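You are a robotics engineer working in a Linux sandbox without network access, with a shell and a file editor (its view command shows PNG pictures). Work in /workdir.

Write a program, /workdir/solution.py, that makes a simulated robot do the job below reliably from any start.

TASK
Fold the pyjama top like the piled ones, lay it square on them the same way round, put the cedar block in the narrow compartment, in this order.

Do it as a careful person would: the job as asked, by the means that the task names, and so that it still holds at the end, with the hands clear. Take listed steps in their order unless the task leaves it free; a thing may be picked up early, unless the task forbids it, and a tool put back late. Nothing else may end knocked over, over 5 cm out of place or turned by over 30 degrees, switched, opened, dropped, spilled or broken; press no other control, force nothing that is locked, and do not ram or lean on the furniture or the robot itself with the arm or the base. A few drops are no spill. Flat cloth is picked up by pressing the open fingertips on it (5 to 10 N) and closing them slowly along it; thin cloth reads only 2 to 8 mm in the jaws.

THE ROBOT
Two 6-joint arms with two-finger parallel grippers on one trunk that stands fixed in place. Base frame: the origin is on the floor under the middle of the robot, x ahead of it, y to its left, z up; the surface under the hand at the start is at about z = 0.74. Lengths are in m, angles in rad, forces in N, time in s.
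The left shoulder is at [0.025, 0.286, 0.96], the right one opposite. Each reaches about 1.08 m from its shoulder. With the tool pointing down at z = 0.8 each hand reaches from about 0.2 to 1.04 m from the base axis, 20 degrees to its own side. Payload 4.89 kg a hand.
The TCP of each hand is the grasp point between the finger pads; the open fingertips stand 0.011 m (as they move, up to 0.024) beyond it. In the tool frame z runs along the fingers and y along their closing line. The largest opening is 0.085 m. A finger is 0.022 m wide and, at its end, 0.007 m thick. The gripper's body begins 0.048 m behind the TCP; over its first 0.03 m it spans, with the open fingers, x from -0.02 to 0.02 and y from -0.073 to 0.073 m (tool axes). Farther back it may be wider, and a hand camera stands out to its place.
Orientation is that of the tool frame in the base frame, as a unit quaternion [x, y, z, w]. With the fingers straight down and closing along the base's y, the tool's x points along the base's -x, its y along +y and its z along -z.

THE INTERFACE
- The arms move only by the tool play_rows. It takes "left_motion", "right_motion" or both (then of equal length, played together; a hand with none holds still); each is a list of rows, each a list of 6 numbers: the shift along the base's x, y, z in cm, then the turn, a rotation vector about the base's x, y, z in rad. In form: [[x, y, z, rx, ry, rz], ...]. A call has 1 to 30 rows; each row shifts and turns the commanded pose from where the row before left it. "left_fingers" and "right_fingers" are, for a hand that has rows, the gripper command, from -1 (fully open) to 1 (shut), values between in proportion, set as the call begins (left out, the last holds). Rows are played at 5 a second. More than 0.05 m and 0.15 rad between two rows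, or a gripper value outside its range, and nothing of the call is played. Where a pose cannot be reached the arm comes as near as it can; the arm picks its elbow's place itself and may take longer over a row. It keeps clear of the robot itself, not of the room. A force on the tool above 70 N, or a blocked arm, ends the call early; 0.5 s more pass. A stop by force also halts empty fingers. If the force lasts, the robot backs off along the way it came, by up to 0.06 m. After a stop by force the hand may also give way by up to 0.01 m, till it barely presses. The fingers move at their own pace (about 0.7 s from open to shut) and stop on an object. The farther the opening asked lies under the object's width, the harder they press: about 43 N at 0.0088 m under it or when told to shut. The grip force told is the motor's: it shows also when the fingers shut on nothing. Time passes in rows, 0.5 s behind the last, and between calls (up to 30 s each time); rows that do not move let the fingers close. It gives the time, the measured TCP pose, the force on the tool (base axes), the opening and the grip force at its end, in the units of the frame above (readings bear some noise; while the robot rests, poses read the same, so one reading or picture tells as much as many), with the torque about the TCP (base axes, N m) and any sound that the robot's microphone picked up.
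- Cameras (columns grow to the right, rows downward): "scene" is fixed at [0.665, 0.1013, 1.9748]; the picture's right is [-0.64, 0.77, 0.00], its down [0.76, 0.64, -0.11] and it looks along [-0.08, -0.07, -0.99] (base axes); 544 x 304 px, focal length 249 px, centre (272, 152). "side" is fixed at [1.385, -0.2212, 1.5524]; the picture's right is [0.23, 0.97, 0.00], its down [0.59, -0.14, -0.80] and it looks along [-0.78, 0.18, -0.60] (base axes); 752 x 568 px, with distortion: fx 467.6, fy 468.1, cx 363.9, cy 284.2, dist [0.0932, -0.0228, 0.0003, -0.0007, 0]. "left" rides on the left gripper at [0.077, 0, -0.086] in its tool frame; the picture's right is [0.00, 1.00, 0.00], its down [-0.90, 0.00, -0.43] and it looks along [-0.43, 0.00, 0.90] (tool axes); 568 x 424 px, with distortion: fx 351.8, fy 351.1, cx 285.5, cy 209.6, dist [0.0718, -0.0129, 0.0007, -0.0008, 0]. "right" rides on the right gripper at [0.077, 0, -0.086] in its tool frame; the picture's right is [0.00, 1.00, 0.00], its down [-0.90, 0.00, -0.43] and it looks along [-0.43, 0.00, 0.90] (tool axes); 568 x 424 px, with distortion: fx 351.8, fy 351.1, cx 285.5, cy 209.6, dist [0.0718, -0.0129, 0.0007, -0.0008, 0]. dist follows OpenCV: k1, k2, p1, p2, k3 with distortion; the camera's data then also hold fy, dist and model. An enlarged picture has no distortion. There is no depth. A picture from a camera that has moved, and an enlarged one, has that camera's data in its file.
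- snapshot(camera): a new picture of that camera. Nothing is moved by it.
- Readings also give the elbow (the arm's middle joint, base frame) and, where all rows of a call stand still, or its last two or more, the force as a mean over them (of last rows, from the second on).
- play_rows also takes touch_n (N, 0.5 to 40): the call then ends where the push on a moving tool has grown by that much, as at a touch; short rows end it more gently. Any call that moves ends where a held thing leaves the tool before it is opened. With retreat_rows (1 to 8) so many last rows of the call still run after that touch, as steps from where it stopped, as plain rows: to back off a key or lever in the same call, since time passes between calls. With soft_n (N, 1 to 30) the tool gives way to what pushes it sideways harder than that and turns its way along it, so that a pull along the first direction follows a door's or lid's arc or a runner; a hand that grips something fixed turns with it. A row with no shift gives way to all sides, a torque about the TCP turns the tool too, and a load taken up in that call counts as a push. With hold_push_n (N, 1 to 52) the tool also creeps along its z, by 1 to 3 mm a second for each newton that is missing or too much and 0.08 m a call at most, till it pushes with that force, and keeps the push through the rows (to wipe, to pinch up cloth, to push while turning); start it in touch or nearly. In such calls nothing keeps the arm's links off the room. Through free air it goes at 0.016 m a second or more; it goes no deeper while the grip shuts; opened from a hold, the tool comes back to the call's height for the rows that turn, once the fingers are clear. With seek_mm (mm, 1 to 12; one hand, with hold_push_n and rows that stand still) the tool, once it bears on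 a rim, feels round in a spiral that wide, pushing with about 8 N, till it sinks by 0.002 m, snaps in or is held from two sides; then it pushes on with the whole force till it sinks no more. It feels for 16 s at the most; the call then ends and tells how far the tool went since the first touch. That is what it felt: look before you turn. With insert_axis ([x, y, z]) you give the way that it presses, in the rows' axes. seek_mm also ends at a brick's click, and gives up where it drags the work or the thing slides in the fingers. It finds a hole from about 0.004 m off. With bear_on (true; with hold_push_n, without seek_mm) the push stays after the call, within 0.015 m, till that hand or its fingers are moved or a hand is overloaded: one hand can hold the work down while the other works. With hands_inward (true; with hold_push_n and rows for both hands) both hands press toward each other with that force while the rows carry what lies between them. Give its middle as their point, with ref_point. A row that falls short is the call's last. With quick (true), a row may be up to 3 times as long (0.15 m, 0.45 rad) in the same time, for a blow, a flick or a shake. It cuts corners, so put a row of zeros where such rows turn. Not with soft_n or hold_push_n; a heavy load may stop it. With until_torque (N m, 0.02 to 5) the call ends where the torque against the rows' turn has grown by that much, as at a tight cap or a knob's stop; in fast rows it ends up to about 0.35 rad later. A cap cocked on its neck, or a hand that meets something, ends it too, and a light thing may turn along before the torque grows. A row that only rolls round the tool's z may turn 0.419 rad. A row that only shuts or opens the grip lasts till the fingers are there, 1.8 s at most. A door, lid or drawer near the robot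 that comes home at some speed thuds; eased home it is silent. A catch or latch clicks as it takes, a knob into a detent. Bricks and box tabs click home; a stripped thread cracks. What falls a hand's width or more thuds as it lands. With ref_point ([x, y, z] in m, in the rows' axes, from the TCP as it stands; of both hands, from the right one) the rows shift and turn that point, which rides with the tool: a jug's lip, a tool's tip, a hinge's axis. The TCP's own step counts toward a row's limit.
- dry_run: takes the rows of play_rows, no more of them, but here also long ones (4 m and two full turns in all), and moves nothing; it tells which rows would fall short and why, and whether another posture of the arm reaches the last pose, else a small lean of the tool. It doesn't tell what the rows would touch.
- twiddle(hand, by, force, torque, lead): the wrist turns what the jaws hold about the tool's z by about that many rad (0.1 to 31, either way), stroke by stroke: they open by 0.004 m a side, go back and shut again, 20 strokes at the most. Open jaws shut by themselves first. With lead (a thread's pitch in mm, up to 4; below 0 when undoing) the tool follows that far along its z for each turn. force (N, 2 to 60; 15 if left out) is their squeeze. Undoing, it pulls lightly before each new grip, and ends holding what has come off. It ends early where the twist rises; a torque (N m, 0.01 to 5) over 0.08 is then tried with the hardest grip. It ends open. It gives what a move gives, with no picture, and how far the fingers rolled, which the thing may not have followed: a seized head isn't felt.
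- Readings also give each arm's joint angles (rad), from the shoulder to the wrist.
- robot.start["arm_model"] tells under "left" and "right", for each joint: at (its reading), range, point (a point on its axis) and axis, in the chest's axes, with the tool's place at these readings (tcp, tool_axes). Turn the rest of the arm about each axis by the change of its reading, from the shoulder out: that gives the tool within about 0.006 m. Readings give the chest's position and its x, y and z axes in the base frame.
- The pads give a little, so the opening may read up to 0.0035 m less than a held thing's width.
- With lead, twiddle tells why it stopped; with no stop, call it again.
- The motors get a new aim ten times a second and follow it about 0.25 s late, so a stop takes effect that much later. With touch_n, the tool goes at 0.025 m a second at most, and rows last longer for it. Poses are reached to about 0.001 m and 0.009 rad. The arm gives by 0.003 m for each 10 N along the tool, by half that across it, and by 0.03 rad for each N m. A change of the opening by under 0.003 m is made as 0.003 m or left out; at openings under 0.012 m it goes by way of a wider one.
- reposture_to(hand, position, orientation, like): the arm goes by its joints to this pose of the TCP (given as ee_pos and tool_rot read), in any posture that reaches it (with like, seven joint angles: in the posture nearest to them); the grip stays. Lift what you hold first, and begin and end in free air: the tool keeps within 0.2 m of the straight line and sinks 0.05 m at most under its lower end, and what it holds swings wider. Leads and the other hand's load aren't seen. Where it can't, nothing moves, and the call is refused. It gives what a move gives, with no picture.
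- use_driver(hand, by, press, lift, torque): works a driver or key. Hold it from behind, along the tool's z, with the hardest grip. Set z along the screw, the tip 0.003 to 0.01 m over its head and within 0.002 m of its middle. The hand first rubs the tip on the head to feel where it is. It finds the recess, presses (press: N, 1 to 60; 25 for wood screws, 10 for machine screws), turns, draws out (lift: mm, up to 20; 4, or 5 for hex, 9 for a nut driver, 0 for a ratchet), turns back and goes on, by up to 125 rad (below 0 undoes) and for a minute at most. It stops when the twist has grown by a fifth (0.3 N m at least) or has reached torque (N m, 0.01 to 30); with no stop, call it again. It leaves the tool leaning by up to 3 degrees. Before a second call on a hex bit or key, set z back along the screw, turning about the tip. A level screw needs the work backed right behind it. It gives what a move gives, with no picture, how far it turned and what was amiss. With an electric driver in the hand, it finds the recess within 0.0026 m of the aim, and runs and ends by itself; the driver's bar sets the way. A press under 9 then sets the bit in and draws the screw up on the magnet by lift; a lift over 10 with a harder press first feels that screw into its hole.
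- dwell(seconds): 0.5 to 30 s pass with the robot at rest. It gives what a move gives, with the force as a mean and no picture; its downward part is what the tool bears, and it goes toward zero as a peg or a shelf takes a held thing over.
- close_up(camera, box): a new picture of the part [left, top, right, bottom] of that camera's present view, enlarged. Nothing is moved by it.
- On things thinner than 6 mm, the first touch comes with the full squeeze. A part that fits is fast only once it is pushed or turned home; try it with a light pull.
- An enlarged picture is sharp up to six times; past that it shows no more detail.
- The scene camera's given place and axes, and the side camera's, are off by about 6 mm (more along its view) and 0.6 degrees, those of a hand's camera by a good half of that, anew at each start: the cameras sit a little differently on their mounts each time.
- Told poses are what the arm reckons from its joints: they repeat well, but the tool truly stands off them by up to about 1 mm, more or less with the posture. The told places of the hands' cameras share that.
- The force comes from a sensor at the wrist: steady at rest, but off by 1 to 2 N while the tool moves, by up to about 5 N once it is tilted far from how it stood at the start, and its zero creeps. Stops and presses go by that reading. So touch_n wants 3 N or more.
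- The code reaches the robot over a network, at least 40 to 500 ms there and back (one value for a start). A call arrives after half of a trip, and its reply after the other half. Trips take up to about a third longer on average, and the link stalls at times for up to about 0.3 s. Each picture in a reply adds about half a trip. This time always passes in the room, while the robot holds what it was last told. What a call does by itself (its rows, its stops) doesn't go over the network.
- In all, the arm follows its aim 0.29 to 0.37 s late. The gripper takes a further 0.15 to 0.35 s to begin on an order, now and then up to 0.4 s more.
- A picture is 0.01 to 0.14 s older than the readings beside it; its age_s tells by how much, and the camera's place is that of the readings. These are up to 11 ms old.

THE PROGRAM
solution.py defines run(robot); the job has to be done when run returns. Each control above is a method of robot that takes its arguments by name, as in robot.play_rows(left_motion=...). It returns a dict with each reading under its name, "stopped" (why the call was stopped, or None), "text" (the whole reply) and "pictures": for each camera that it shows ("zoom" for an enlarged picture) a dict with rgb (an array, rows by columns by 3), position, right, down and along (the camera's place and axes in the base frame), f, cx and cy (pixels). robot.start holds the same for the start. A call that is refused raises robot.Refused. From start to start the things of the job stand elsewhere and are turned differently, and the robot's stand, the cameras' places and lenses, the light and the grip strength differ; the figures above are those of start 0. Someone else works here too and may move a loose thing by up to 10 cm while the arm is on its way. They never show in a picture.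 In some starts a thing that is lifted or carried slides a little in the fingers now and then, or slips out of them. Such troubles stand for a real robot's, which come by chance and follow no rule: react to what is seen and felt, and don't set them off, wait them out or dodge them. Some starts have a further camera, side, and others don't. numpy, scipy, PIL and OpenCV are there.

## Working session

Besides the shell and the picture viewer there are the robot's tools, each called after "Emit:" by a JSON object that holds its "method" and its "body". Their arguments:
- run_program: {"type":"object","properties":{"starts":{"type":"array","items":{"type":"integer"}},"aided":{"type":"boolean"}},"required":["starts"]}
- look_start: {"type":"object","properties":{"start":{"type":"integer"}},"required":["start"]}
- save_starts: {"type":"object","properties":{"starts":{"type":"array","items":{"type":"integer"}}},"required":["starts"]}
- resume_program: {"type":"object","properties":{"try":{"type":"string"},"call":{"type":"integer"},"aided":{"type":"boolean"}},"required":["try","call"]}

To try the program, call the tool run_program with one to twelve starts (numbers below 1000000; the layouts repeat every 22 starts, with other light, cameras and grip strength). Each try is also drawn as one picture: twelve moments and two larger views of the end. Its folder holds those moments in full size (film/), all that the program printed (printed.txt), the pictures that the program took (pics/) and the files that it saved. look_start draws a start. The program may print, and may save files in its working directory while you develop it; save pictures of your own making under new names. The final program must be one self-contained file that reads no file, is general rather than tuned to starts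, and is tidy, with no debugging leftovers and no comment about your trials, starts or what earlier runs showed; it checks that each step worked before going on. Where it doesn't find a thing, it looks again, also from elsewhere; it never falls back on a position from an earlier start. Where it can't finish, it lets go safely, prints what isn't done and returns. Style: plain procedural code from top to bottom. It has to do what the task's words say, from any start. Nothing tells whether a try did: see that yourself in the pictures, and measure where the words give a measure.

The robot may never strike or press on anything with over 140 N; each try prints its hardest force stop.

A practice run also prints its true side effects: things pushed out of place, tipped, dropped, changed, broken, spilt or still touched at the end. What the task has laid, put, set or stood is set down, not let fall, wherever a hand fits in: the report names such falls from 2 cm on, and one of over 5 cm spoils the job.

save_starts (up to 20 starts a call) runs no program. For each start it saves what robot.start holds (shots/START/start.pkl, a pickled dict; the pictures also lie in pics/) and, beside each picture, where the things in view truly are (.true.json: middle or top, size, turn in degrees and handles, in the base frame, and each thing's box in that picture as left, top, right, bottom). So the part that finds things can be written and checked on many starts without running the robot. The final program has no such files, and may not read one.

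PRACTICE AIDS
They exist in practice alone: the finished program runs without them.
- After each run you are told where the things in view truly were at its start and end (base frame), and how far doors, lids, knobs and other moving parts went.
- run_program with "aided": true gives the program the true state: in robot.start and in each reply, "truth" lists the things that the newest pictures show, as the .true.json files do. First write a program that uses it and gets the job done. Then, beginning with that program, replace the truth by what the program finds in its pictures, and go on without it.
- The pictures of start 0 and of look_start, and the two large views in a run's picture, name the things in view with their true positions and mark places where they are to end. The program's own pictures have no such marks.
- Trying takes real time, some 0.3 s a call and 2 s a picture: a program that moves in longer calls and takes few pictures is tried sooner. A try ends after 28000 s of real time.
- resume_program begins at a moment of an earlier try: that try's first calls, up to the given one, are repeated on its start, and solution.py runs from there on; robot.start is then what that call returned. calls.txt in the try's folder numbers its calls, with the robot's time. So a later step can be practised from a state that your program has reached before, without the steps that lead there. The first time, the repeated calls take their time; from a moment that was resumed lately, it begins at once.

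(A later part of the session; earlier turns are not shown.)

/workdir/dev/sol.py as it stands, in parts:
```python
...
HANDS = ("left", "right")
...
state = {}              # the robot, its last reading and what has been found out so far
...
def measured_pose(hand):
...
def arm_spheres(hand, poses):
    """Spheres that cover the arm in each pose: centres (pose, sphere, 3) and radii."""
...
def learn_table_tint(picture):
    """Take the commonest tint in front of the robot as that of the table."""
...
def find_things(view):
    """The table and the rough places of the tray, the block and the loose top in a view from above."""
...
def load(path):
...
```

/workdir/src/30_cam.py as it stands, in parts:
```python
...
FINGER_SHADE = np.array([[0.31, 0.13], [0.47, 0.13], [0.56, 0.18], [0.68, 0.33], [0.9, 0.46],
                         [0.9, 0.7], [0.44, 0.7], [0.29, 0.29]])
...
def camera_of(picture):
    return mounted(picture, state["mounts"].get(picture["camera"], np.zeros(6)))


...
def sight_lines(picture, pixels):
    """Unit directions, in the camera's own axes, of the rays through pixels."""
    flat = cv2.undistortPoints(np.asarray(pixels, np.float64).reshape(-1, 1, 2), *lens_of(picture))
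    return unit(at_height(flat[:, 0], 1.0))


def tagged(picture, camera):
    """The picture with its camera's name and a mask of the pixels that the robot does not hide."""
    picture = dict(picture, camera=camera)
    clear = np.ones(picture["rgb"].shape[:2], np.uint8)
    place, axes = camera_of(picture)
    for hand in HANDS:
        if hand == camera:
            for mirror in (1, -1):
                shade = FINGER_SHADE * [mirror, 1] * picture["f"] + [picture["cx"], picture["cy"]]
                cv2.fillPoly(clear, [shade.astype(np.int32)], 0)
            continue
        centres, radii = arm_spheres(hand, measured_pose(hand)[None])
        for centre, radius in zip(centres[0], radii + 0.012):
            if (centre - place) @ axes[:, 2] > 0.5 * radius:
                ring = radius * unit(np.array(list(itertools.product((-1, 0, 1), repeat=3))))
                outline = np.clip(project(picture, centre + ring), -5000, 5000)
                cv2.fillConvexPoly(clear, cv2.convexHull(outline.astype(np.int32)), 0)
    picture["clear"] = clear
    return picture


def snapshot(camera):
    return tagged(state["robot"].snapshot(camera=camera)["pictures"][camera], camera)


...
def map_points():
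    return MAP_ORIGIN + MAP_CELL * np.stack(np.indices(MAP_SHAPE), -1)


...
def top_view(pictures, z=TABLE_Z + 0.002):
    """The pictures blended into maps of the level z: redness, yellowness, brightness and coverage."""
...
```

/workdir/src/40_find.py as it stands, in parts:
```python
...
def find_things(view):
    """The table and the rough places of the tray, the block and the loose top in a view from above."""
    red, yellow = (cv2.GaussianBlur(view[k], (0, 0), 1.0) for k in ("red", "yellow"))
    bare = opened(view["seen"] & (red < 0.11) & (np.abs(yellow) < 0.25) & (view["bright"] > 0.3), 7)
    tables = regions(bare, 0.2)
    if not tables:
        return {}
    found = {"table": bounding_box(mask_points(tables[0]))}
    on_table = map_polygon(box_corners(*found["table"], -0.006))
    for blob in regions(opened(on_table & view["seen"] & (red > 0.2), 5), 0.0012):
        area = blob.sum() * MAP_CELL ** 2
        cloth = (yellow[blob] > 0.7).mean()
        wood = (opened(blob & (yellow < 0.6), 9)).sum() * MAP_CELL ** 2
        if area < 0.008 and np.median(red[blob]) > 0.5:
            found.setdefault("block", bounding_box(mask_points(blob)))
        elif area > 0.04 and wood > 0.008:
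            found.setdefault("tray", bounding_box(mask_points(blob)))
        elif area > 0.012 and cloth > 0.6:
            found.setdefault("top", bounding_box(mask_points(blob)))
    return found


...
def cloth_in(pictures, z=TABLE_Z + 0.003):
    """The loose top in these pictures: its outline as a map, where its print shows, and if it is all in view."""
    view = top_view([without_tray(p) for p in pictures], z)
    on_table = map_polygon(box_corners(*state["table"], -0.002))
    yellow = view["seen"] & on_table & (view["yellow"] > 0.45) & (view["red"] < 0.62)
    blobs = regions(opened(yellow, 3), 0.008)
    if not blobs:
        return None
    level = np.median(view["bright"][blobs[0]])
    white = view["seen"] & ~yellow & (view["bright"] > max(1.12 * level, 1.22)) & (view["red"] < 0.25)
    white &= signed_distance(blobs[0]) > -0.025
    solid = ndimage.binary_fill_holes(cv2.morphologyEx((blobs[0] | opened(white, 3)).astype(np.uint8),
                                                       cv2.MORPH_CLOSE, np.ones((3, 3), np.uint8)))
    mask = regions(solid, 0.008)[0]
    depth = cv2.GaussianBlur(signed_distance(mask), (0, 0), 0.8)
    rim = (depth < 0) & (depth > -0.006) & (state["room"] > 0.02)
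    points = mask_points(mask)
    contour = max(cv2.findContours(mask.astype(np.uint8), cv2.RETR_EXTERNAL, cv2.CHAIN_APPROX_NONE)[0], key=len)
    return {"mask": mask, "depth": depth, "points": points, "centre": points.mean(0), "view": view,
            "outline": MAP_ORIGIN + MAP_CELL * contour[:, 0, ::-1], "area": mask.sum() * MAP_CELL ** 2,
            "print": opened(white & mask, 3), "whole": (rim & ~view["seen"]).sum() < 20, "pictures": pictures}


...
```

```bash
        spare = min(spare_reach(h, spots[k], 0, 0.5) for h, k in order.items())
        for yaws in itertools.product(*(yaws_for(closings[order[h]]) for h in HANDS)):
            grips = {h: pose(spots[order[h]], 0, yaw) for h, yaw in zip(HANDS, yaws)}
            if spare < 0 or ease({h: g[None] for h, g in grips.items()}) < 0.005:
                continue
            further, merit = plan(grips, order)
            score = min(ease({h: np.vstack([grips[h], further[h]]) for h in HANDS}), 0.04)
            score += merit - 0.002 * np.abs(yaws).sum() + 5 * min(score, 0)
            if best is None or score > best[0]:
                best = score, grips, further
    if best is None:
        raise Failed("the two spots cannot be held at once")
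    return best[1:]


def lift_and_lay(spots, closings, span, depth, places):
    """Hang the top between two spots, pull it taut and lay it down with the held edge leading.

    places(order) gives the frame to lay it in: x runs from the held edge back along the cloth."""
    def plan(grips, order):
        frame, merit, sides = places(order)
        line = heading(grips["left"][:2] - grips["right"][:2])
        turn = wrap(frame[2] + sides * np.pi / 2) - line
        slack = min(np.linalg.norm(spots[0] - spots[1]), span - 0.02)
        further = {}
        for hand, grip in grips.items():
            y = sides * SIDE[hand] / 2
            further[hand] = np.array([pose(grip[:2], 0.15, grip[3]),
                                      pose(to_table(frame, (depth, y * slack)), depth + 0.04, grip[3] + turn),
                                      pose(to_table(frame, (depth + 0.02, y * span)), depth - 0.01, grip[3] + turn),
                                      pose(to_table(frame, (0, y * span)), 0.01, grip[3] + turn)])
        return further, merit - 0.01 * abs(turn)

    grips, further = two_hand_grips(spots, closings, plan)
    pinch(grips)
    move({h: further[h][:2] for h in HANDS})
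    taut = pull_taut(span + 0.04 - np.linalg.norm(further["left"][1, :2] - further["right"][1, :2]))
    dsnap('hang2') #DBG
    apart = unit(further["left"][3, :2] - further["right"][3, :2])
    for hand in HANDS:
        further[hand][2:, :2] += SIDE[hand] * apart * (taut - 0.008 - span) / 2
    move({h: further[h][2:] for h in HANDS})
    let_go(HANDS)
    return np.mean([further[h][2:, :2] for h in HANDS], axis=(0, 1))


def spread_between_ends(cloth, ends):
    """Hold the top by two opposite ends and lay it down doubled along the line between them."""
    spots, closings = zip(*(grip_near(cloth, end) for end in ends))
    options = []
    for sides in (1, -1):
        reaches = [(h, (x, 0.25 * sides * SIDE[h]), z, lean) for h in HANDS
                   for x, z, lean in ((0, 0, 0.2), (0.31, 0.35, 0.6))]
        reaches += [(h, (0.2, 0.05 * sides * SIDE[OTHER[h]]), 0, 0.0) for h in HANDS]
        frames, scores = places_for(rectangle(-0.06, 0.31, -0.28, 0.28), reaches, cloth["centre"])
        scores += 0.02 * sides * np.cos(frames[:, 2])
        options.append((frames[scores.argmax()], scores.max(), sides))
    best = max(options, key=lambda option: option[1])
    return lift_and_lay(spots, closings, 0.49, 0.31, lambda order: best)


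def spread_by_shoulders(cloth, frame):
    """Hang the top by its shoulders and lay it out front down."""
    x, y, slant = VAR['shoulder']
    grips = [grip_near(cloth, to_table(frame, (x, s * y)), frame[2] + s * slant) for s in (1, -1)]
    spots, closings = zip(*grips)
    flip = -1 if shows_front(cloth, frame) else 1
    options = {}
    for sides in (1, -1):
        reaches = [(h, (x, 0.14 * sides * SIDE[h]), z, lean) for h in HANDS
                   for x, z, lean in ((0, 0, 0.3), (0.39, 0.43, 0.7), (0.37, 0, 0.3))]
        reaches += [(h, (0.2, 0), 0, 0.0) for h in HANDS]
        frames, scores = places_for(rectangle(-0.06, 0.39, -0.24, 0.24), reaches, cloth["centre"])
        scores += 0.02 * sides * np.cos(frames[:, 2]) + 0.3 * np.minimum(sides * np.cos(frames[:, 2]) - 0.4, 0)
        options[sides] = (frames[scores.argmax()], scores.max(), sides)
    dbg('options', options, flip) #DBG
    span = np.linalg.norm(spots[0] - spots[1])
    return lift_and_lay(spots, closings, span, 0.39, lambda order: options[flip * (1 if order["left"] == 0 else -1)])


def farthest_ends(cloth):
    """The two points of the outline that lie farthest apart."""
    hull = cv2.convexHull(cloth["outline"].astype(np.float32))[:, 0].astype(float)
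    gaps = np.linalg.norm(hull[:, None] - hull, axis=-1)
    return hull[list(np.unravel_index(gaps.argmax(), gaps.shape))]


def spread_top():
    near, held = state["top"][0][:2], None
    for attempt in range(7):
        cloth = look_at_top(near)
        frame, misfit = find_shoulders(cloth)
        ends = farthest_ends(cloth)
        length = np.linalg.norm(ends[0] - ends[1])
        say(f"top: {length:.2f} m long, {cloth['area']:.3f} m2, shoulders off by {1000 * misfit:.1f} mm")
        show('top', cloth['view'], [to_table(frame, OUTLINE)], cloth) #DBG
        if state.get('done'): return
        near = cloth["centre"]
        try:
            if misfit < 0.003:
                near, held = spread_by_shoulders(cloth, frame), None
                state['done'] = True
            elif held is not None and length > 0.46:
                near, held = spread_between_ends(cloth, ends), None
            else:
                end = ends[np.argmax(np.linalg.norm(ends - (held if held is not None else (0.5, 0)), axis=1) * (1 if held is not None else -1))]
                held, tail = draw_out(cloth, end)
                near = (held + tail) / 2
        except Failed as trouble:
            say(f"again: {trouble}")
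            put_down()

E
cat > src/90_run.py <<'E'

def run(robot):
    state.clear()
    state.update(robot=robot, reading=robot.start, mounts={}, table_tint={})
    dinit() #DBG
    look_round()
    calibrate_cameras()
    map_free_space()
    spread_top()
E
cat > src/95_dbg.py <<'E'

import os, pickle, time, re
np.set_printoptions(precision=4, suppress=True, linewidth=250, legacy='1.25')
VAR = {}
D = {'n': 0, 't0': time.time()}
def dinit():
    m = re.search(r'start(\d+)', os.getcwd()); D['start'] = int(m.group(1)) if m else -1
    exec(open('/workdir/dev/variants.py').read(), globals())
def dbg(*a):
    print('[%4.0f %5.1f]' % (time.time() - D['t0'], state['reading']['time']), *a, file=open('log.txt', 'a') if 'start' in D else None)
say = dbg
def dump(name, obj):
    if 'start' not in D: return
    D['n'] += 1
    def pack(o):
        if isinstance(o, dict) and 'rgb' in o:
            return dict(o, rgb=cv2.imencode('.png', o['rgb'])[1].tobytes(), clear=cv2.imencode('.png', o['clear'])[1].tobytes())
        if isinstance(o, dict): return {k: pack(v) for k, v in o.items()}
        if isinstance(o, (list, tuple)): return [pack(v) for v in o]
        return o
    st = {k: v for k, v in state.items() if k not in ('robot', 'room', 'reading')}
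    st['reading'] = {k: v for k, v in state['reading'].items() if k != 'pictures'}
    pickle.dump((pack(obj), pack(st)), open('d%02d_%s.pkl' % (D['n'], name), 'wb'))
def load(path):
    def unpack(o):
        if isinstance(o, dict) and 'rgb' in o:
            return dict(o, rgb=cv2.imdecode(np.frombuffer(o['rgb'], np.uint8), 1), clear=cv2.imdecode(np.frombuffer(o['clear'], np.uint8), 0))
        if isinstance(o, dict): return {k: unpack(v) for k, v in o.items()}
        if isinstance(o, list): return [unpack(v) for v in o]
        return o
    obj, st = pickle.load(open(path, 'rb')); state.update(unpack(st))
    if 'table' in state: map_free_space()
    return unpack(obj)
def render(view, lines=(), cloth=None, half=0.33):
    g = view['bright'] * 135; im = np.dstack([g * np.exp(-view['yellow']), g, g * np.exp(view['red'] - 0.1)])
    im = np.clip(im * view['seen'][..., None], 0, 255).astype(np.uint8)
    if cloth is not None: im[cloth['print']] = (255, 0, 255)
    im = cv2.resize(im, None, fx=2, fy=2, interpolation=cv2.INTER_CUBIC)
    for l in lines: cv2.polylines(im, [np.round(map_cells(l)[:, ::-1] * 2 + 0.5).astype(np.int32)], True, (0, 0, 255), 1)
    if cloth is not None:
        c = (map_cells((cloth['points'].min(0) + cloth['points'].max(0)) / 2) * 2).astype(int); n = int(half * 1000)
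        im = np.pad(im, ((n, n), (n, n), (0, 0)))[c[0]:c[0] + 2 * n, c[1]:c[1] + 2 * n]
    return im
def show(name, view, lines=(), cloth=None, half=0.33):
    if 'start' in D: cv2.imwrite('v%02d_%s.jpg' % (D['n'], name), render(view, lines, cloth, half))
def dsnap(name):
    if not VAR.get('snaps', True): return
    D['n'] += 1
    try:
        p = dict(state['robot'].start['pictures']['side'], camera='side')
    except KeyError: return
    uv = project(p, np.array([measured_pose(h)[:3] for h in HANDS if opening(h) < 0.06] or [[0.6, 0, 0.8]]))
    z = max([measured_pose(h)[2] for h in HANDS if opening(h) < 0.06] or [0.8])
    c = uv.mean(0); r = 90 + 250 * (z - 0.74); c[1] += r * 0.4 * (z > 0.85); H, W = p['rgb'].shape[:2]
    box = [max(0, c[0] - r * 1.3), max(0, c[1] - r), min(W, c[0] + r * 1.3), min(H, c[1] + r)]
    try: rgb = state['robot'].close_up(camera='side', box=[float(b) for b in box])['pictures']['zoom']['rgb']
    except Exception as e: return dbg('dsnap', e)
    cv2.imwrite('v%02d_%s.jpg' % (D['n'], name), rgb[:, :, ::-1])
E
cat > dev/build.py <<'E'
import glob, sys
final = len(sys.argv) > 1 and sys.argv[1] == 'final'
text = ''.join(open(f).read() for f in sorted(glob.glob('/workdir/src/*.py')) if not (final and 'dbg' in f))
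if final: text = ''.join(l for l in text.splitlines(True) if not l.rstrip().endswith('#DBG'))
compile(text, 'solution.py', 'exec')
open('/workdir/solution.py' if len(sys.argv) < 2 or final else sys.argv[1], 'w').write(text)
if not final: open('/workdir/dev/sol.py', 'w').write(text)
E
cat > dev/variants.py <<'E'
VAR['shoulder']=[(0.055,0.125,1.1),(0.06,0.125,-0.45),(0.075,0.15,0.9),(0.08,0.15,-0.7),(0.10,0.18,0.85),(0.04,0.10,1.1)][D['start']%6]
E
python3 dev/build.py; cat > /tmp/t.py <<'E'
import sys; sys.path.insert(0,'/workdir/dev')
from sol import *
for s in range(20):
    d=pickle.load(open(f'/workdir/shots/{s}/start.pkl','rb'))
    state.update(reading=d,mounts={},table_tint={})
    if s==0:
        p=measured_pose('left'); print(p, wrist_points('left',p[None]), arm_spheres('left',p[None])[0][0,-3], d['left_elbow'], arm_gap({}))
        t=time.time(); print(ease({'left':np.array([pose((0.5,0.1),0),pose((0.9,0.1),0.4,1)]),'right':np.array([pose((0.5,-0.1),0),pose((0.9,-0.1),0.4,1)])}),time.time()-t)
    pics=[tagged(d['pictures'][c],c) for c in ('left','right','scene')]
    for p in pics: learn_table_tint(p)
    t=time.time(); v=top_view(pics,0.75); f=find_things(v); print(s,round(time.time()-t,2),{k:np.round(np.r_[b[0],b[1]],2).tolist() for k,b in f.items()}) if s<4 or len(f)<4 else None
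    if s==0:
        state.update(f); map_free_space(); c=cloth_in(pics); t=time.time(); print(find_shoulders(c),time.time()-t); t=time.time(); print(grip_near(c,farthest_ends(c)[0]),time.time()-t)
        t=time.time(); fr,sc=places_for(rectangle(-0.3, 0.28, -0.13, 0.13),[('right', (-0.29, 0), 0.55, 0.6)],np.array([.5,0])); print(time.time()-t)
        cv2.imwrite('/tmp/m.png',cv2.resize(render(v,[box_corners(*b) for b in f.values()]),None,fx=.5,fy=.5))
E
python3 /tmp/t.py
```

```text
/dev/vda        252G  1.6G   80G   2% /
[ 0.5739  0.1476  1.0168  0.      0.     -0.    ] (array([[0.5739, 0.1476, 1.2848]]), array([[0.4775, 0.174 , 1.2848]]), array([[0.511 , 0.2965, 1.2848]]), array([-0.2673])) [0.1433 0.3972 1.3761] [0.14, 0.3919, 1.3761] 0.3137306316766302
0.05400000000000002 0.016678810119628906
0 0.33 {'table': [0.61, -0.02, -1.57, 1.21, 0.77], 'tray': [0.74, 0.33, 0.07, 0.33, 0.22], 'block': [0.76, 0.5, 0.0, 0.08, 0.05]}
(array([ 0.5527, -0.54  ,  0.8602]), 0.01338797036400773) 0.10855460166931152
(array([ 0.672, -0.56 ]), 0.7853981633974483) 0.008626699447631836
0.09870147705078125
1 0.28 {'table': [0.67, -0.07, -1.56, 1.24, 0.79], 'tray': [0.85, 0.3, -0.04, 0.33, 0.22], 'block': [0.79, 0.51, -1.25, 0.08, 0.05]}
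2 0.23 {'table': [0.66, -0.02, -1.57, 1.21, 0.77], 'tray': [0.78, 0.34, 0.11, 0.34, 0.23], 'block': [0.87, 0.55, 0.46, 0.08, 0.05]}
3 0.24 {'table': [0.61, -0.08, -1.57, 1.21, 0.77], 'tray': [0.73, 0.28, -0.1, 0.33, 0.22], 'block': [0.72, 0.49, -1.35, 0.06, 0.05]}
4 0.21 {'table': [0.7, -0.06, -1.57, 1.2, 0.76], 'tray': [0.55, -0.4, -0.08, 0.34, 0.24], 'block': [0.58, -0.63, -0.12, 0.08, 0.05]}
5 0.27 {'table': [0.6, 0.07, -1.57, 1.2, 0.76], 'tray': [0.77, 0.44, 0.03, 0.32, 0.22], 'block': [0.76, 0.62, -0.96, 0.08, 0.05]}
6 0.25 {'table': [0.7, 0.02, -1.57, 1.22, 0.77], 'tray': [0.87, 0.38, -0.11, 0.33, 0.22], 'block': [0.88, 0.58, 1.0, 0.09, 0.05]}
7 0.23 {'table': [0.61, -0.07, 1.56, 1.22, 0.76], 'tray': [0.74, 0.29, 0.0, 0.33, 0.22]}
8 0.21 {'table': [0.67, 0.08, -1.57, 1.22, 0.89], 'tray': [0.52, -0.29, -1.55, 0.22, 0.19]}
9 0.23 {'table': [0.58, -0.11, 1.57, 1.22, 0.78], 'tray': [0.72, 0.25, -0.07, 0.34, 0.23], 'block': [0.7, 0.43, -0.56, 0.08, 0.05]}
10 0.21 {'table': [0.7, -0.07, 1.55, 1.22, 0.77], 'tray': [0.87, 0.29, 0.03, 0.34, 0.23], 'block': [0.83, 0.5, 0.66, 0.08, 0.05]}Traceback (most recent call last):
  File "/tmp/t.py", line 10, in <module>
    for p in pics: learn_table_tint(p)
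                   ~~~~~~~~~~~~~~~~^^^
  File "/workdir/dev/sol.py", line 496, in learn_table_tint
    plain = values[values[:, 1] < np.percentile(values[:, 1], 30) + 0.12]
                                  ~~~~~~~~~~~~~^^^^^^^^^^^^^^^^^^
    return _quantile_unchecked(
        a, q, axis, out, overwrite_input, method, keepdims, weights)
    return _ureduce(a,
                    func=_quantile_ureduce_func,
    ...<5 lines>...
                    overwrite_input=overwrite_input,
                    method=method)
    r = func(a, **kwargs)
    result = _quantile(arr,
                       quantiles=q,
    ...<2 lines>...
                       out=out,
                       weights=wgt)
    slices_having_nans = np.isnan(arr[-1, ...])
                                  ~~~^^^^^^^^^
IndexError: index -1 is out of bounds for axis 0 with size 0
```

View /tmp/m.png

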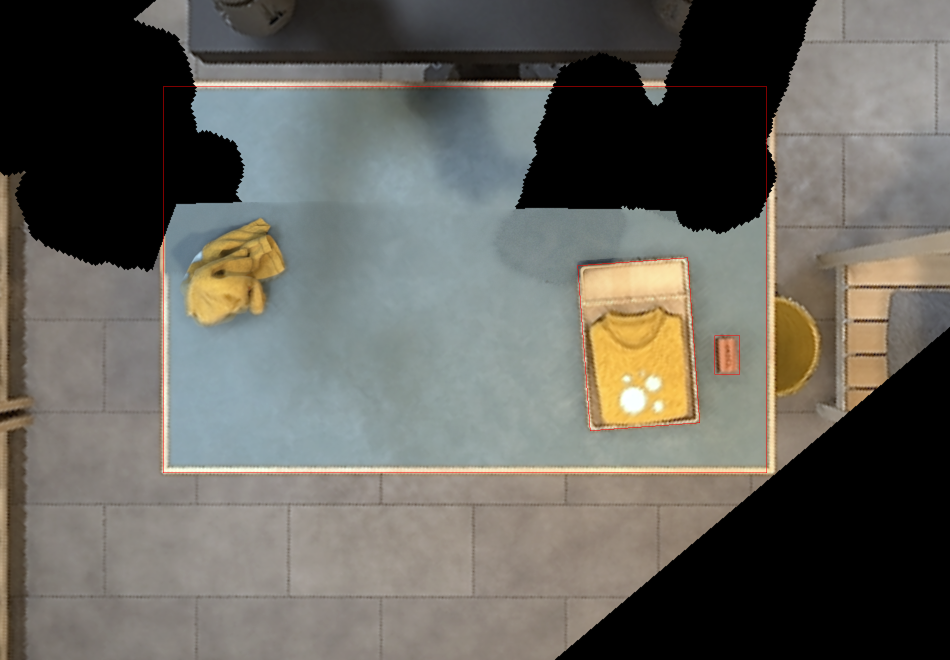

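```bash
cd /workdir; python3 - <<'E'
s=open('src/30_cam.py').read()
a=s.index('def tagged'); b=s.index('def snapshot')
s=s[:a]+'''def tagged(picture, camera):
    """The picture with its camera's name and a mask of the pixels that the robot does not hide."""
    picture = dict(picture, camera=camera)
    height, width = picture["rgb"].shape[:2]
    place, axes = camera_of(picture)
    pixels = np.stack(np.meshgrid(np.arange(1.5, width, 4), np.arange(1.5, height, 4)), -1)
    rays = sight_lines(picture, pixels) @ axes.T
    hidden = np.zeros(len(rays), bool)
    for hand in set(HANDS) - {camera}:
        centres, radii = arm_spheres(hand, measured_pose(hand)[None])
        offsets = centres[0] - place
        tangent = np.sqrt(np.maximum((offsets ** 2).sum(1) - (radii + 0.012) ** 2, 1e-6))
        hidden |= (rays @ offsets.T > tangent).any(1)
    clear = cv2.resize((~hidden).reshape(pixels.shape[:2]).astype(np.uint8), (width, height))
    for mirror in (1, -1) if camera in HANDS else ():
        shade = FINGER_SHADE * [mirror, 1] * picture["f"] + [picture["cx"], picture["cy"]]
        cv2.fillPoly(clear, [shade.astype(np.int32)], 0)
    picture["clear"] = clear
    return picture


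'''+s[b:]
open('src/30_cam.py','w').write(s)
E
python3 dev/build.py; cat > /tmp/t.py <<'E'
import sys; sys.path.insert(0,'/workdir/dev')
from sol import *
for s in range(20):
    d=pickle.load(open(f'/workdir/shots/{s}/start.pkl','rb'))
    state.update(reading=d,mounts={},table_tint={})
    pics=[tagged(d['pictures'][c],c) for c in ('left','right','scene')]
    for p in pics: learn_table_tint(p)
    v=top_view(pics,0.75); f=find_things(v)
    T={t['name']:t for t in json.load(open(f'/workdir/shots/{s}/pics/000_scene.true.json'))['things']} if (json:=__import__('json')) else 0
    o=[]
    for n,k in (('yellow pyjama top','centre'),('cedar block','centre'),('narrow compartment','top')):
        m=np.linalg.norm(map_points()-T[n][k][:2],axis=-1)<0.015
        o+=[np.median(v['red'][m]),np.median(v['yellow'][m]),np.median(v['bright'][m])]
    print(s,list(f),np.round(o,2))
E
python3 /tmp/t.py
```

```text
0 ['table', 'tray', 'block'] [0.32 0.72 1.01 0.55 0.36 0.95 0.21 0.29 1.64]
1 ['table', 'tray', 'block'] [0.23 0.62 1.37 0.51 0.29 0.83 0.17 0.29 1.48]
2 ['table', 'tray', 'block'] [0.31 0.7  1.46 0.56 0.31 0.75 0.3  0.3  1.39]
3 ['table', 'tray', 'block'] [0.31 0.71 1.16 0.56 0.32 0.84 0.22 0.29 1.44]
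4 ['table', 'tray', 'block'] [0.32 0.73 1.48 0.52 0.32 0.87 0.31 0.32 1.26]
5 ['table', 'tray', 'block'] [0.29 0.71 1.28 0.59 0.37 0.77 0.19 0.31 1.36]
6 ['table', 'tray', 'block'] [0.24 0.65 1.59 0.57 0.35 0.78 0.28 0.33 1.38]
7 ['table', 'tray'] [0.31 0.69 1.16 0.48 0.31 0.94 0.26 0.31 1.57]
8 ['table', 'tray'] [0.36 0.73 1.19 0.   0.   0.   0.3  0.28 1.24]
9 ['table', 'tray', 'block'] [0.32 0.71 0.91 0.59 0.39 0.67 0.31 0.32 1.22]
10 ['table', 'tray', 'block'] [0.32 0.71 1.17 0.59 0.35 0.83 0.28 0.32 1.45]Traceback (most recent call last):
  File "/tmp/t.py", line 7, in <module>
    for p in pics: learn_table_tint(p)
                   ~~~~~~~~~~~~~~~~^^^
  File "/workdir/dev/sol.py", line 496, in learn_table_tint
    plain = values[values[:, 1] < np.percentile(values[:, 1], 30) + 0.12]
                                  ~~~~~~~~~~~~~^^^^^^^^^^^^^^^^^^
    return _quantile_unchecked(
        a, q, axis, out, overwrite_input, method, keepdims, weights)
    return _ureduce(a,
                    func=_quantile_ureduce_func,
    ...<5 lines>...
                    overwrite_input=overwrite_input,
                    method=method)
    r = func(a, **kwargs)
    result = _quantile(arr,
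                       quantiles=q,
    ...<2 lines>...
                       out=out,
                       weights=wgt)
    slices_having_nans = np.isnan(arr[-1, ...])
                                  ~~~^^^^^^^^^
IndexError: index -1 is out of bounds for axis 0 with size 0
```

```bash
cd /workdir; sed -i 's/(yellow\[blob\] > 0.7)/(yellow[blob] > 0.5)/; s/(yellow < 0.6), 9/(yellow < 0.45), 9/; s/np.median(red\[blob\]) > 0.5/np.median(red[blob]) > 0.42 and cloth < 0.5/; s/(view\["yellow"\] > 0.45) & (view\["red"\] < 0.62)/(view["yellow"] > 0.34) \& (view["red"] < view["yellow"])/; s/(red > 0.2), 5/(red + yellow > 0.3), 5/' src/40_find.py; python3 dev/build.py; sed -i 's/range(20)/range(6)/' /tmp/t.py; python3 /tmp/t.py; cat > dev/rv.sh <<'E'
#!/bin/bash
# usage: rv.sh RUN COLS WIDTH PATTERN starts...
r=$1; c=$2; w=$3; p=$4; shift 4
python3 - "$r" "$c" "$w" "$p" "$@" <<'P'
import sys,glob,cv2,numpy as np,re
r,c,w,p,*ss=sys.argv[1:]; c=int(c); w=int(w); rows=[]
ds=[f'/workdir/runs/{r}_start{s}' for s in ss] or sorted(glob.glob(f'/workdir/runs/{r}_*'),key=lambda d:int(re.search(r'start(\d+)',d).group(1)))
tiles=[]
for d in ds:
    fs=[f for f in sorted(glob.glob(d+'/v*.jpg')) if re.search(p.split('@')[0],f.split('/')[-1])]
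    if '@' in p: fs=eval('fs['+p.split('@')[1]+']')
    for f in fs:
        im=cv2.imread(f); s=w/max(im.shape[:2]); im=cv2.resize(im,None,fx=s,fy=s,interpolation=cv2.INTER_AREA)
        t=np.zeros((w,w,3),np.uint8); t[:im.shape[0],:im.shape[1]]=im[:w,:w]
        cv2.putText(t,d.split('start')[-1]+' '+f.split('/')[-1][1:-4],(2,13),0,0.45,(255,255,255),1); tiles.append(t)
    if '@' not in p:
        while len(tiles)%c: tiles.append(np.zeros((w,w,3),np.uint8))
while len(tiles)%c: tiles.append(np.zeros((w,w,3),np.uint8))
cv2.imwrite('/tmp/m.png',np.vstack([np.hstack(tiles[i:i+c]) for i in range(0,len(tiles),c)]))
P
E
chmod +x dev/rv.sh
```

```text
0 ['table', 'tray', 'top', 'block'] [0.32 0.72 1.01 0.55 0.36 0.95 0.21 0.29 1.64]
1 ['table', 'tray', 'top', 'block'] [0.23 0.62 1.37 0.51 0.29 0.83 0.17 0.29 1.48]
2 ['table', 'tray', 'top', 'block'] [0.31 0.7  1.46 0.56 0.31 0.75 0.3  0.3  1.39]
3 ['table', 'tray', 'top', 'block'] [0.31 0.71 1.16 0.56 0.32 0.84 0.22 0.29 1.44]
4 ['table', 'tray', 'top', 'block'] [0.32 0.73 1.48 0.52 0.32 0.87 0.31 0.32 1.26]
5 ['table', 'tray', 'top', 'block'] [0.29 0.71 1.28 0.59 0.37 0.77 0.19 0.31 1.36]
```

Emit:
{"method": "run_program", "body": {"starts": [0,1,2,3,4,5]}}

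```text
start 0: the program ran to its end; ended at 185 s after 97 calls; force stops 0; side effects: none; picture: runs/006_start0/film.png
truly, at the start (base frame, m): yellow pyjama top middle [0.598, -0.488, 0.775], its own corners (two of the hem, then the upper outer ends) [[0.665, -0.516, 0.742], [0.611, -0.495, 0.741], [0.591, -0.39, 0.745], [0.635, -0.569, 0.741]], the middle of its top edge [0.512, -0.435, 0.742], 18% lying open; cedar block middle [0.757, 0.507, 0.751], turned -177.0 degrees; narrow compartment top [0.61, 0.318, 0.746], turned 94.0 degrees; folded pyjama top middle [0.778, 0.327, 0.777], turned 95.0 degrees; linen tray middle [0.734, 0.327, 0.751], turned 94.0 degrees; folded pyjama top middle [0.764, 0.331, 0.756], turned 93.0 degrees
truly, at the end (base frame, m): yellow pyjama top middle [0.472, -0.185, 0.748], its own corners (two of the hem, then the upper outer ends) [[0.403, 0.066, 0.742], [0.44, -0.109, 0.742], [0.385, -0.383, 0.761], [0.667, -0.065, 0.745]], the middle of its top edge [0.579, -0.309, 0.742], 61% lying open; cedar block middle [0.757, 0.507, 0.751], turned -177.0 degrees; narrow compartment top [0.61, 0.318, 0.746], turned 94.0 degrees

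start 1: the program ran to its end; ended at 222 s after 96 calls; force stops 0; side effects: none; picture: runs/006_start1/film.png
truly, at the start (base frame, m): yellow pyjama top middle [0.632, -0.548, 0.775], its own corners (two of the hem, then the upper outer ends) [[0.704, -0.542, 0.742], [0.647, -0.548, 0.741], [0.582, -0.462, 0.745], [0.701, -0.603, 0.741]], the middle of its top edge [0.532, -0.538, 0.742], 19% lying open; cedar block middle [0.78, 0.496, 0.751], turned -72.0 degrees; narrow compartment top [0.707, 0.287, 0.746], turned 87.0 degrees
truly, at the end (base frame, m): yellow pyjama top middle [0.497, -0.197, 0.746], its own corners (two of the hem, then the upper outer ends) [[0.601, -0.178, 0.742], [0.414, 0.059, 0.742], [0.667, -0.057, 0.747], [0.404, -0.429, 0.745]], the middle of its top edge [0.609, -0.311, 0.742], 62% lying open; cedar block middle [0.78, 0.496, 0.751], turned -72.0 degrees; narrow compartment top [0.707, 0.287, 0.746], turned 87.0 degrees

start 2: the program ran to its end; ended at 184 s after 86 calls; force stops 0; side effects: none; picture: runs/006_start2/film.png
truly, at the start (base frame, m): yellow pyjama top middle [0.629, -0.488, 0.775], its own corners (two of the hem, then the upper outer ends) [[0.7, -0.474, 0.742], [0.644, -0.487, 0.741], [0.57, -0.409, 0.745], [0.705, -0.535, 0.741]], the middle of its top edge [0.529, -0.49, 0.742], 18% lying open; cedar block middle [0.869, 0.548, 0.751], turned -152.0 degrees; narrow compartment top [0.649, 0.321, 0.746], turned 96.0 degrees; folded pyjama top middle [0.817, 0.337, 0.777], turned 98.0 degrees; linen tray middle [0.773, 0.335, 0.751], turned 96.0 degrees; folded pyjama top middle [0.804, 0.339, 0.756], turned 95.0 degrees
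truly, at the end (base frame, m): yellow pyjama top middle [0.599, -0.123, 0.745], its own corners (two of the hem, then the upper outer ends) [[0.37, -0.262, 0.754], [0.402, 0.025, 0.745], [0.703, 0.099, 0.741], [0.688, -0.362, 0.741]], the middle of its top edge [0.77, -0.118, 0.742], 89% lying open; cedar block middle [0.869, 0.548, 0.751], turned -152.0 degrees; narrow compartment top [0.649, 0.321, 0.746], turned 96.0 degrees

start 3: the program ran to its end; ended at 208 s after 96 calls; force stops 0; side effects: none; picture: runs/006_start3/film.png
truly, at the start (base frame, m): yellow pyjama top middle [0.624, -0.555, 0.775], its own corners (two of the hem, then the upper outer ends) [[0.695, -0.571, 0.742], [0.638, -0.56, 0.741], [0.601, -0.459, 0.745], [0.674, -0.629, 0.741]], the middle of its top edge [0.531, -0.517, 0.742], 19% lying open; cedar block middle [0.718, 0.519, 0.751], turned 102.0 degrees; narrow compartment top [0.603, 0.305, 0.746], turned 84.0 degrees; folded pyjama top middle [0.77, 0.286, 0.777], turned 86.0 degrees; linen tray middle [0.727, 0.293, 0.751], turned 84.0 degrees; folded pyjama top middle [0.76, 0.299, 0.756], turned 83.0 degrees
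truly, at the end (base frame, m): yellow pyjama top middle [0.489, -0.232, 0.749], its own corners (two of the hem, then the upper outer ends) [[0.467, -0.418, 0.748], [0.68, -0.277, 0.75], [0.446, -0.043, 0.742], [0.575, -0.355, 0.748]], the middle of its top edge [0.505, -0.107, 0.742], 51% lying open; cedar block middle [0.718, 0.519, 0.751], turned 102.0 degrees; narrow compartment top [0.603, 0.305, 0.746], turned 84.0 degrees

start 4: the program ran to its end; ended at 218 s after 106 calls; force stops 0; side effects: none; picture: runs/006_start4/film.png
truly, at the start (base frame, m): yellow pyjama top middle [0.768, 0.512, 0.775], its own corners (two of the hem, then the upper outer ends) [[0.696, 0.511, 0.742], [0.754, 0.514, 0.741], [0.812, 0.423, 0.745], [0.703, 0.572, 0.741]], the middle of its top edge [0.868, 0.495, 0.742], 19% lying open; cedar block middle [0.575, -0.606, 0.751], turned -8.0 degrees; narrow compartment top [0.672, -0.396, 0.746], turned -95.0 degrees; folded pyjama top middle [0.504, -0.378, 0.777], turned -94.0 degrees; folded pyjama top middle [0.514, -0.39, 0.756], turned -96.0 degrees; linen tray middle [0.548, -0.385, 0.751], turned -95.0 degrees
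truly, at the end (base frame, m): yellow pyjama top middle [0.58, 0.134, 0.748], its own corners (two of the hem, then the upper outer ends) [[0.475, -0.116, 0.743], [0.69, -0.016, 0.746], [0.703, 0.284, 0.748], [0.688, 0.103, 0.741]], the middle of its top edge [0.566, 0.321, 0.756], 57% lying open; cedar block middle [0.575, -0.606, 0.751], turned -8.0 degrees; narrow compartment top [0.672, -0.396, 0.746], turned -95.0 degrees; folded pyjama top middle [0.504, -0.378, 0.777], turned -94.0 degrees; folded pyjama top middle [0.514, -0.39, 0.756], turned -96.0 degrees; linen tray middle [0.548, -0.385, 0.751], turned -95.0 degrees

start 5: the program ran to its end; ended at 171 s after 88 calls; force stops 0; side effects: none; picture: runs/006_start5/film.png
truly, at the start (base frame, m): yellow pyjama top middle [0.535, -0.409, 0.775], its own corners (two of the hem, then the upper outer ends) [[0.608, -0.414, 0.742], [0.55, -0.411, 0.741], [0.5, -0.317, 0.745], [0.595, -0.474, 0.741]], the middle of its top edge [0.438, -0.383, 0.742], 18% lying open; cedar block middle [0.768, 0.628, 0.751], turned 125.0 degrees; narrow compartment top [0.641, 0.433, 0.746], turned 93.0 degrees; folded pyjama top middle [0.809, 0.438, 0.777], turned 94.0 degrees; linen tray middle [0.766, 0.439, 0.751], turned 93.0 degrees; folded pyjama top middle [0.796, 0.443, 0.756], turned 92.0 degrees
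truly, at the end (base frame, m): yellow pyjama top middle [0.47, -0.016, 0.744], its own corners (two of the hem, then the upper outer ends) [[0.37, -0.254, 0.752], [0.562, -0.051, 0.75], [0.4, 0.256, 0.745], [0.646, -0.151, 0.742]], the middle of its top edge [0.595, 0.096, 0.742], 67% lying open; cedar block middle [0.768, 0.628, 0.751], turned 125.0 degrees; narrow compartment top [0.641, 0.433, 0.746], turned 93.0 degrees; linen tray middle [0.766, 0.439, 0.751], turned 93.0 degrees; folded pyjama top middle [0.809, 0.438, 0.777], turned 94.0 degrees; folded pyjama top middle [0.796, 0.443, 0.756], turned 92.0 degrees
```

```bash
cd /workdir; for s in 0 1 2 3 4 5; do echo == $s; grep -v "'table'\|pinch\|points agree" runs/006_start$s/log.txt | cut -c1-170; done; dev/rv.sh 006 9 220 'top|hang'
```

```text
== 0
[  26  16.4] mount left [-1.7446 -1.5084  0.1962  0.7536 -2.0147 -1.2546] 485 65
[  27  16.4] mount right [ 0.3042  1.0424  1.2     5.3101 -0.1983 -4.136 ] 400 214
[  31  20.2] top: 0.24 m long, 0.028 m2, shoulders off by 11.7 mm
[  56  29.7] again: the fingers closed on nothing
[  85  35.1] top: 0.24 m long, 0.029 m2, shoulders off by 10.6 mm
[ 194  60.2] top: 0.41 m long, 0.046 m2, shoulders off by 7.3 mm
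[ 295  88.8] top: 0.48 m long, 0.057 m2, shoulders off by 7.3 mm
[ 376 106.1] taut 0.5019533032328101 [0.0028, 0.0032]
[ 420 115.9] top: 0.51 m long, 0.096 m2, shoulders off by 6.6 mm
[ 555 145.9] top: 0.48 m long, 0.071 m2, shoulders off by 4.3 mm
[ 658 163.1] taut 0.5013606966159297 [0.0024, 0.004]
[ 705 172.5] top: 0.48 m long, 0.090 m2, shoulders off by 2.2 mm
[ 705 172.5] options {1: (array([ 0.475, -0.175,  0.   ]), 0.11933620919575587, 1), -1: (array([ 0.725 , -0.125 , -3.1416]), 0.11299259883291857, -1)} -1
[ 732 180.3] again: the fingers closed on nothing
== 1
[  28  22.1] mount left [ 0.0632 -0.5644 -0.6251  1.1655 -1.3573  0.5303] 473 204
[  28  22.1] mount right [ 2.8201 -0.2864 -0.1765  4.4694 -3.9707 -3.3875] 455 125
[  32  26.9] top: 0.24 m long, 0.027 m2, shoulders off by 11.4 mm
[  61  38.9] again: the fingers closed on nothing
[  99  46.1] top: 0.24 m long, 0.029 m2, shoulders off by 10.7 mm
[ 263  79.6] top: 0.41 m long, 0.059 m2, shoulders off by 5.3 mm
[ 337 100.7] again: stopped in row 21 (right hand): the held thing left the tool; the commanded pose is now the measured one
[ 350 105.5] top: 0.25 m long, 0.031 m2, shoulders off by 9.9 mm
[ 467 137.4] top: 0.49 m long, 0.077 m2, shoulders off by 3.1 mm
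[ 547 154.0] taut 0.5122206138327489 [0.0035, 0.0015]
[ 603 164.2] top: 0.49 m long, 0.084 m2, shoulders off by 3.6 mm
[ 751 195.2] top: 0.49 m long, 0.053 m2, shoulders off by 8.3 mm
[ 845 214.6] taut 0.5030472246573949 [0.002, 0.0025]
== 2
[  25  19.6] mount left [-1.0577 -2.3504  1.2427  0.094  -0.929  -1.4368] 581 152
[  26  19.6] mount right [ 1.1596 -1.2687 -0.5885  0.6031  3.1884  0.0686] 332 41
[  31  24.0] top: 0.24 m long, 0.028 m2, shoulders off by 11.2 mm
[ 173  58.5] top: 0.47 m long, 0.062 m2, shoulders off by 5.2 mm
[ 253  78.0] taut 0.5104567292878169 [0.002, 0.002]
[ 305  91.5] top: 0.49 m long, 0.084 m2, shoulders off by 5.2 mm
[ 434 126.3] top: 0.49 m long, 0.055 m2, shoulders off by 4.8 mm
[ 535 143.9] taut 0.5073160506595906 [0.0028, 0.0024]
[ 586 153.5] top: 0.51 m long, 0.092 m2, shoulders off by 2.5 mm
[ 586 153.5] options {1: (array([ 0.5  , -0.125,  0.   ]), 0.11846740244576293, 1), -1: (array([ 0.725 , -0.125 , -3.1416]), 0.1147577859427479, -1)} 1
[ 687 172.1] taut 0.3409024222246816 [0.0036, 0.0032]
[ 741 182.6] top: 0.50 m long, 0.134 m2, shoulders off by 3.8 mm
== 3
[  27  19.9] mount left [-4.8195 -0.3178 -0.2383 -0.3639 -2.7086  0.938 ] 534 18
[  27  19.9] mount right [ 2.3336 -1.1929  0.0106  3.9415  2.9941 -0.0302] 326 68
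[  32  24.2] top: 0.24 m long, 0.027 m2, shoulders off by 12.6 mm
[ 146  56.7] top: 0.25 m long, 0.029 m2, shoulders off by 10.4 mm
[ 261  86.5] top: 0.37 m long, 0.046 m2, shoulders off by 5.7 mm
[ 410 121.2] top: 0.48 m long, 0.060 m2, shoulders off by 4.6 mm
[ 559 136.0] taut 0.5230056521972393 [0.0036, 0.0011]
[ 644 146.7] top: 0.52 m long, 0.055 m2, shoulders off by 4.4 mm
[ 812 179.6] top: 0.46 m long, 0.059 m2, shoulders off by 2.4 mm
[ 813 179.6] options {1: (array([ 0.4, -0.2,  0. ]), 0.11955992779166533, 1), -1: (array([ 0.725 , -0.125 , -3.1416]), 0.11038591684441937, -1)} 1
[ 898 198.0] taut 0.34182519390522087 [0.0017, 0.0039]
[ 944 207.6] top: 0.42 m long, 0.073 m2, shoulders off by 6.0 mm
== 4
[  22  15.6] mount left [-3.1439 -1.9263 -0.1894  3.1019  0.0319  1.3652] 323 18
[  22  15.6] mount right [ 1.7746 -0.7484  0.1228  1.2685 -2.1071 -2.3012] 511 168
[  26  19.3] top: 0.24 m long, 0.026 m2, shoulders off by 13.3 mm
[ 162  47.1] top: 0.39 m long, 0.049 m2, shoulders off by 4.5 mm
[ 299  76.0] top: 0.45 m long, 0.047 m2, shoulders off by 9.4 mm
[ 433 105.4] top: 0.47 m long, 0.047 m2, shoulders off by 10.9 mm
[ 540 124.8] taut 0.4982172095615069 [0.0016, 0.002]
[ 584 134.3] top: 0.49 m long, 0.093 m2, shoulders off by 6.5 mm
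[ 724 166.4] top: 0.46 m long, 0.052 m2, shoulders off by 8.4 mm
[ 851 196.7] top: 0.48 m long, 0.055 m2, shoulders off by 5.5 mm
[ 911 211.1] taut 0.5006895432036353 [0.0044, 0.0024]
== 5
[  23  17.9] mount left [-2.8807 -0.917  -0.8925  2.3484  0.3531  0.6896] 499 59
[  24  17.9] mount right [-0.0525 -0.2298  1.1065  3.1699 -0.689  -2.4853] 384 181
[  33  24.0] top: 0.24 m long, 0.026 m2, shoulders off by 13.8 mm
[ 160  55.1] top: 0.46 m long, 0.057 m2, shoulders off by 4.6 mm
[ 251  82.3] top: 0.51 m long, 0.066 m2, shoulders off by 6.1 mm
[ 332 101.1] taut 0.5285531030017673 [0.002, 0.0035]
[ 371 111.6] top: 0.52 m long, 0.097 m2, shoulders off by 1.9 mm
[ 372 111.6] options {1: (array([0.475, 0.   , 0.   ]), 0.11961477509838812, 1), -1: (array([ 0.675 ,  0.    , -3.1416]), 0.11432824692573247, -1)} 1
[ 395 120.8] again: the fingers closed on nothing
[ 425 128.6] top: 0.52 m long, 0.098 m2, shoulders off by 1.9 mm
[ 425 128.6] options {1: (array([0.5, 0. , 0. ]), 0.11957892321934639, 1), -1: (array([ 0.675 ,  0.    , -3.1416]), 0.1143771026177147, -1)} 1
[ 443 136.0] again: the fingers closed on nothing
[ 465 142.1] top: 0.52 m long, 0.098 m2, shoulders off by 1.7 mm
[ 466 142.1] options {1: (array([0.5, 0. , 0. ]), 0.1195799115359079, 1), -1: (array([ 0.675 ,  0.    , -3.1416]), 0.11437878483124861, -1)} 1
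[ 482 151.0] again: the fingers closed on nothing
[ 503 158.3] top: 0.52 m long, 0.097 m2, shoulders off by 1.6 mm
[ 503 158.3] options {1: (array([0.475, 0.   , 0.   ]), 0.1195756225184601, 1), -1: (array([ 0.675 ,  0.    , -3.1416]), 0.11436950414516095, -1)} 1
[ 524 167.4] again: the fingers closed on nothing
```

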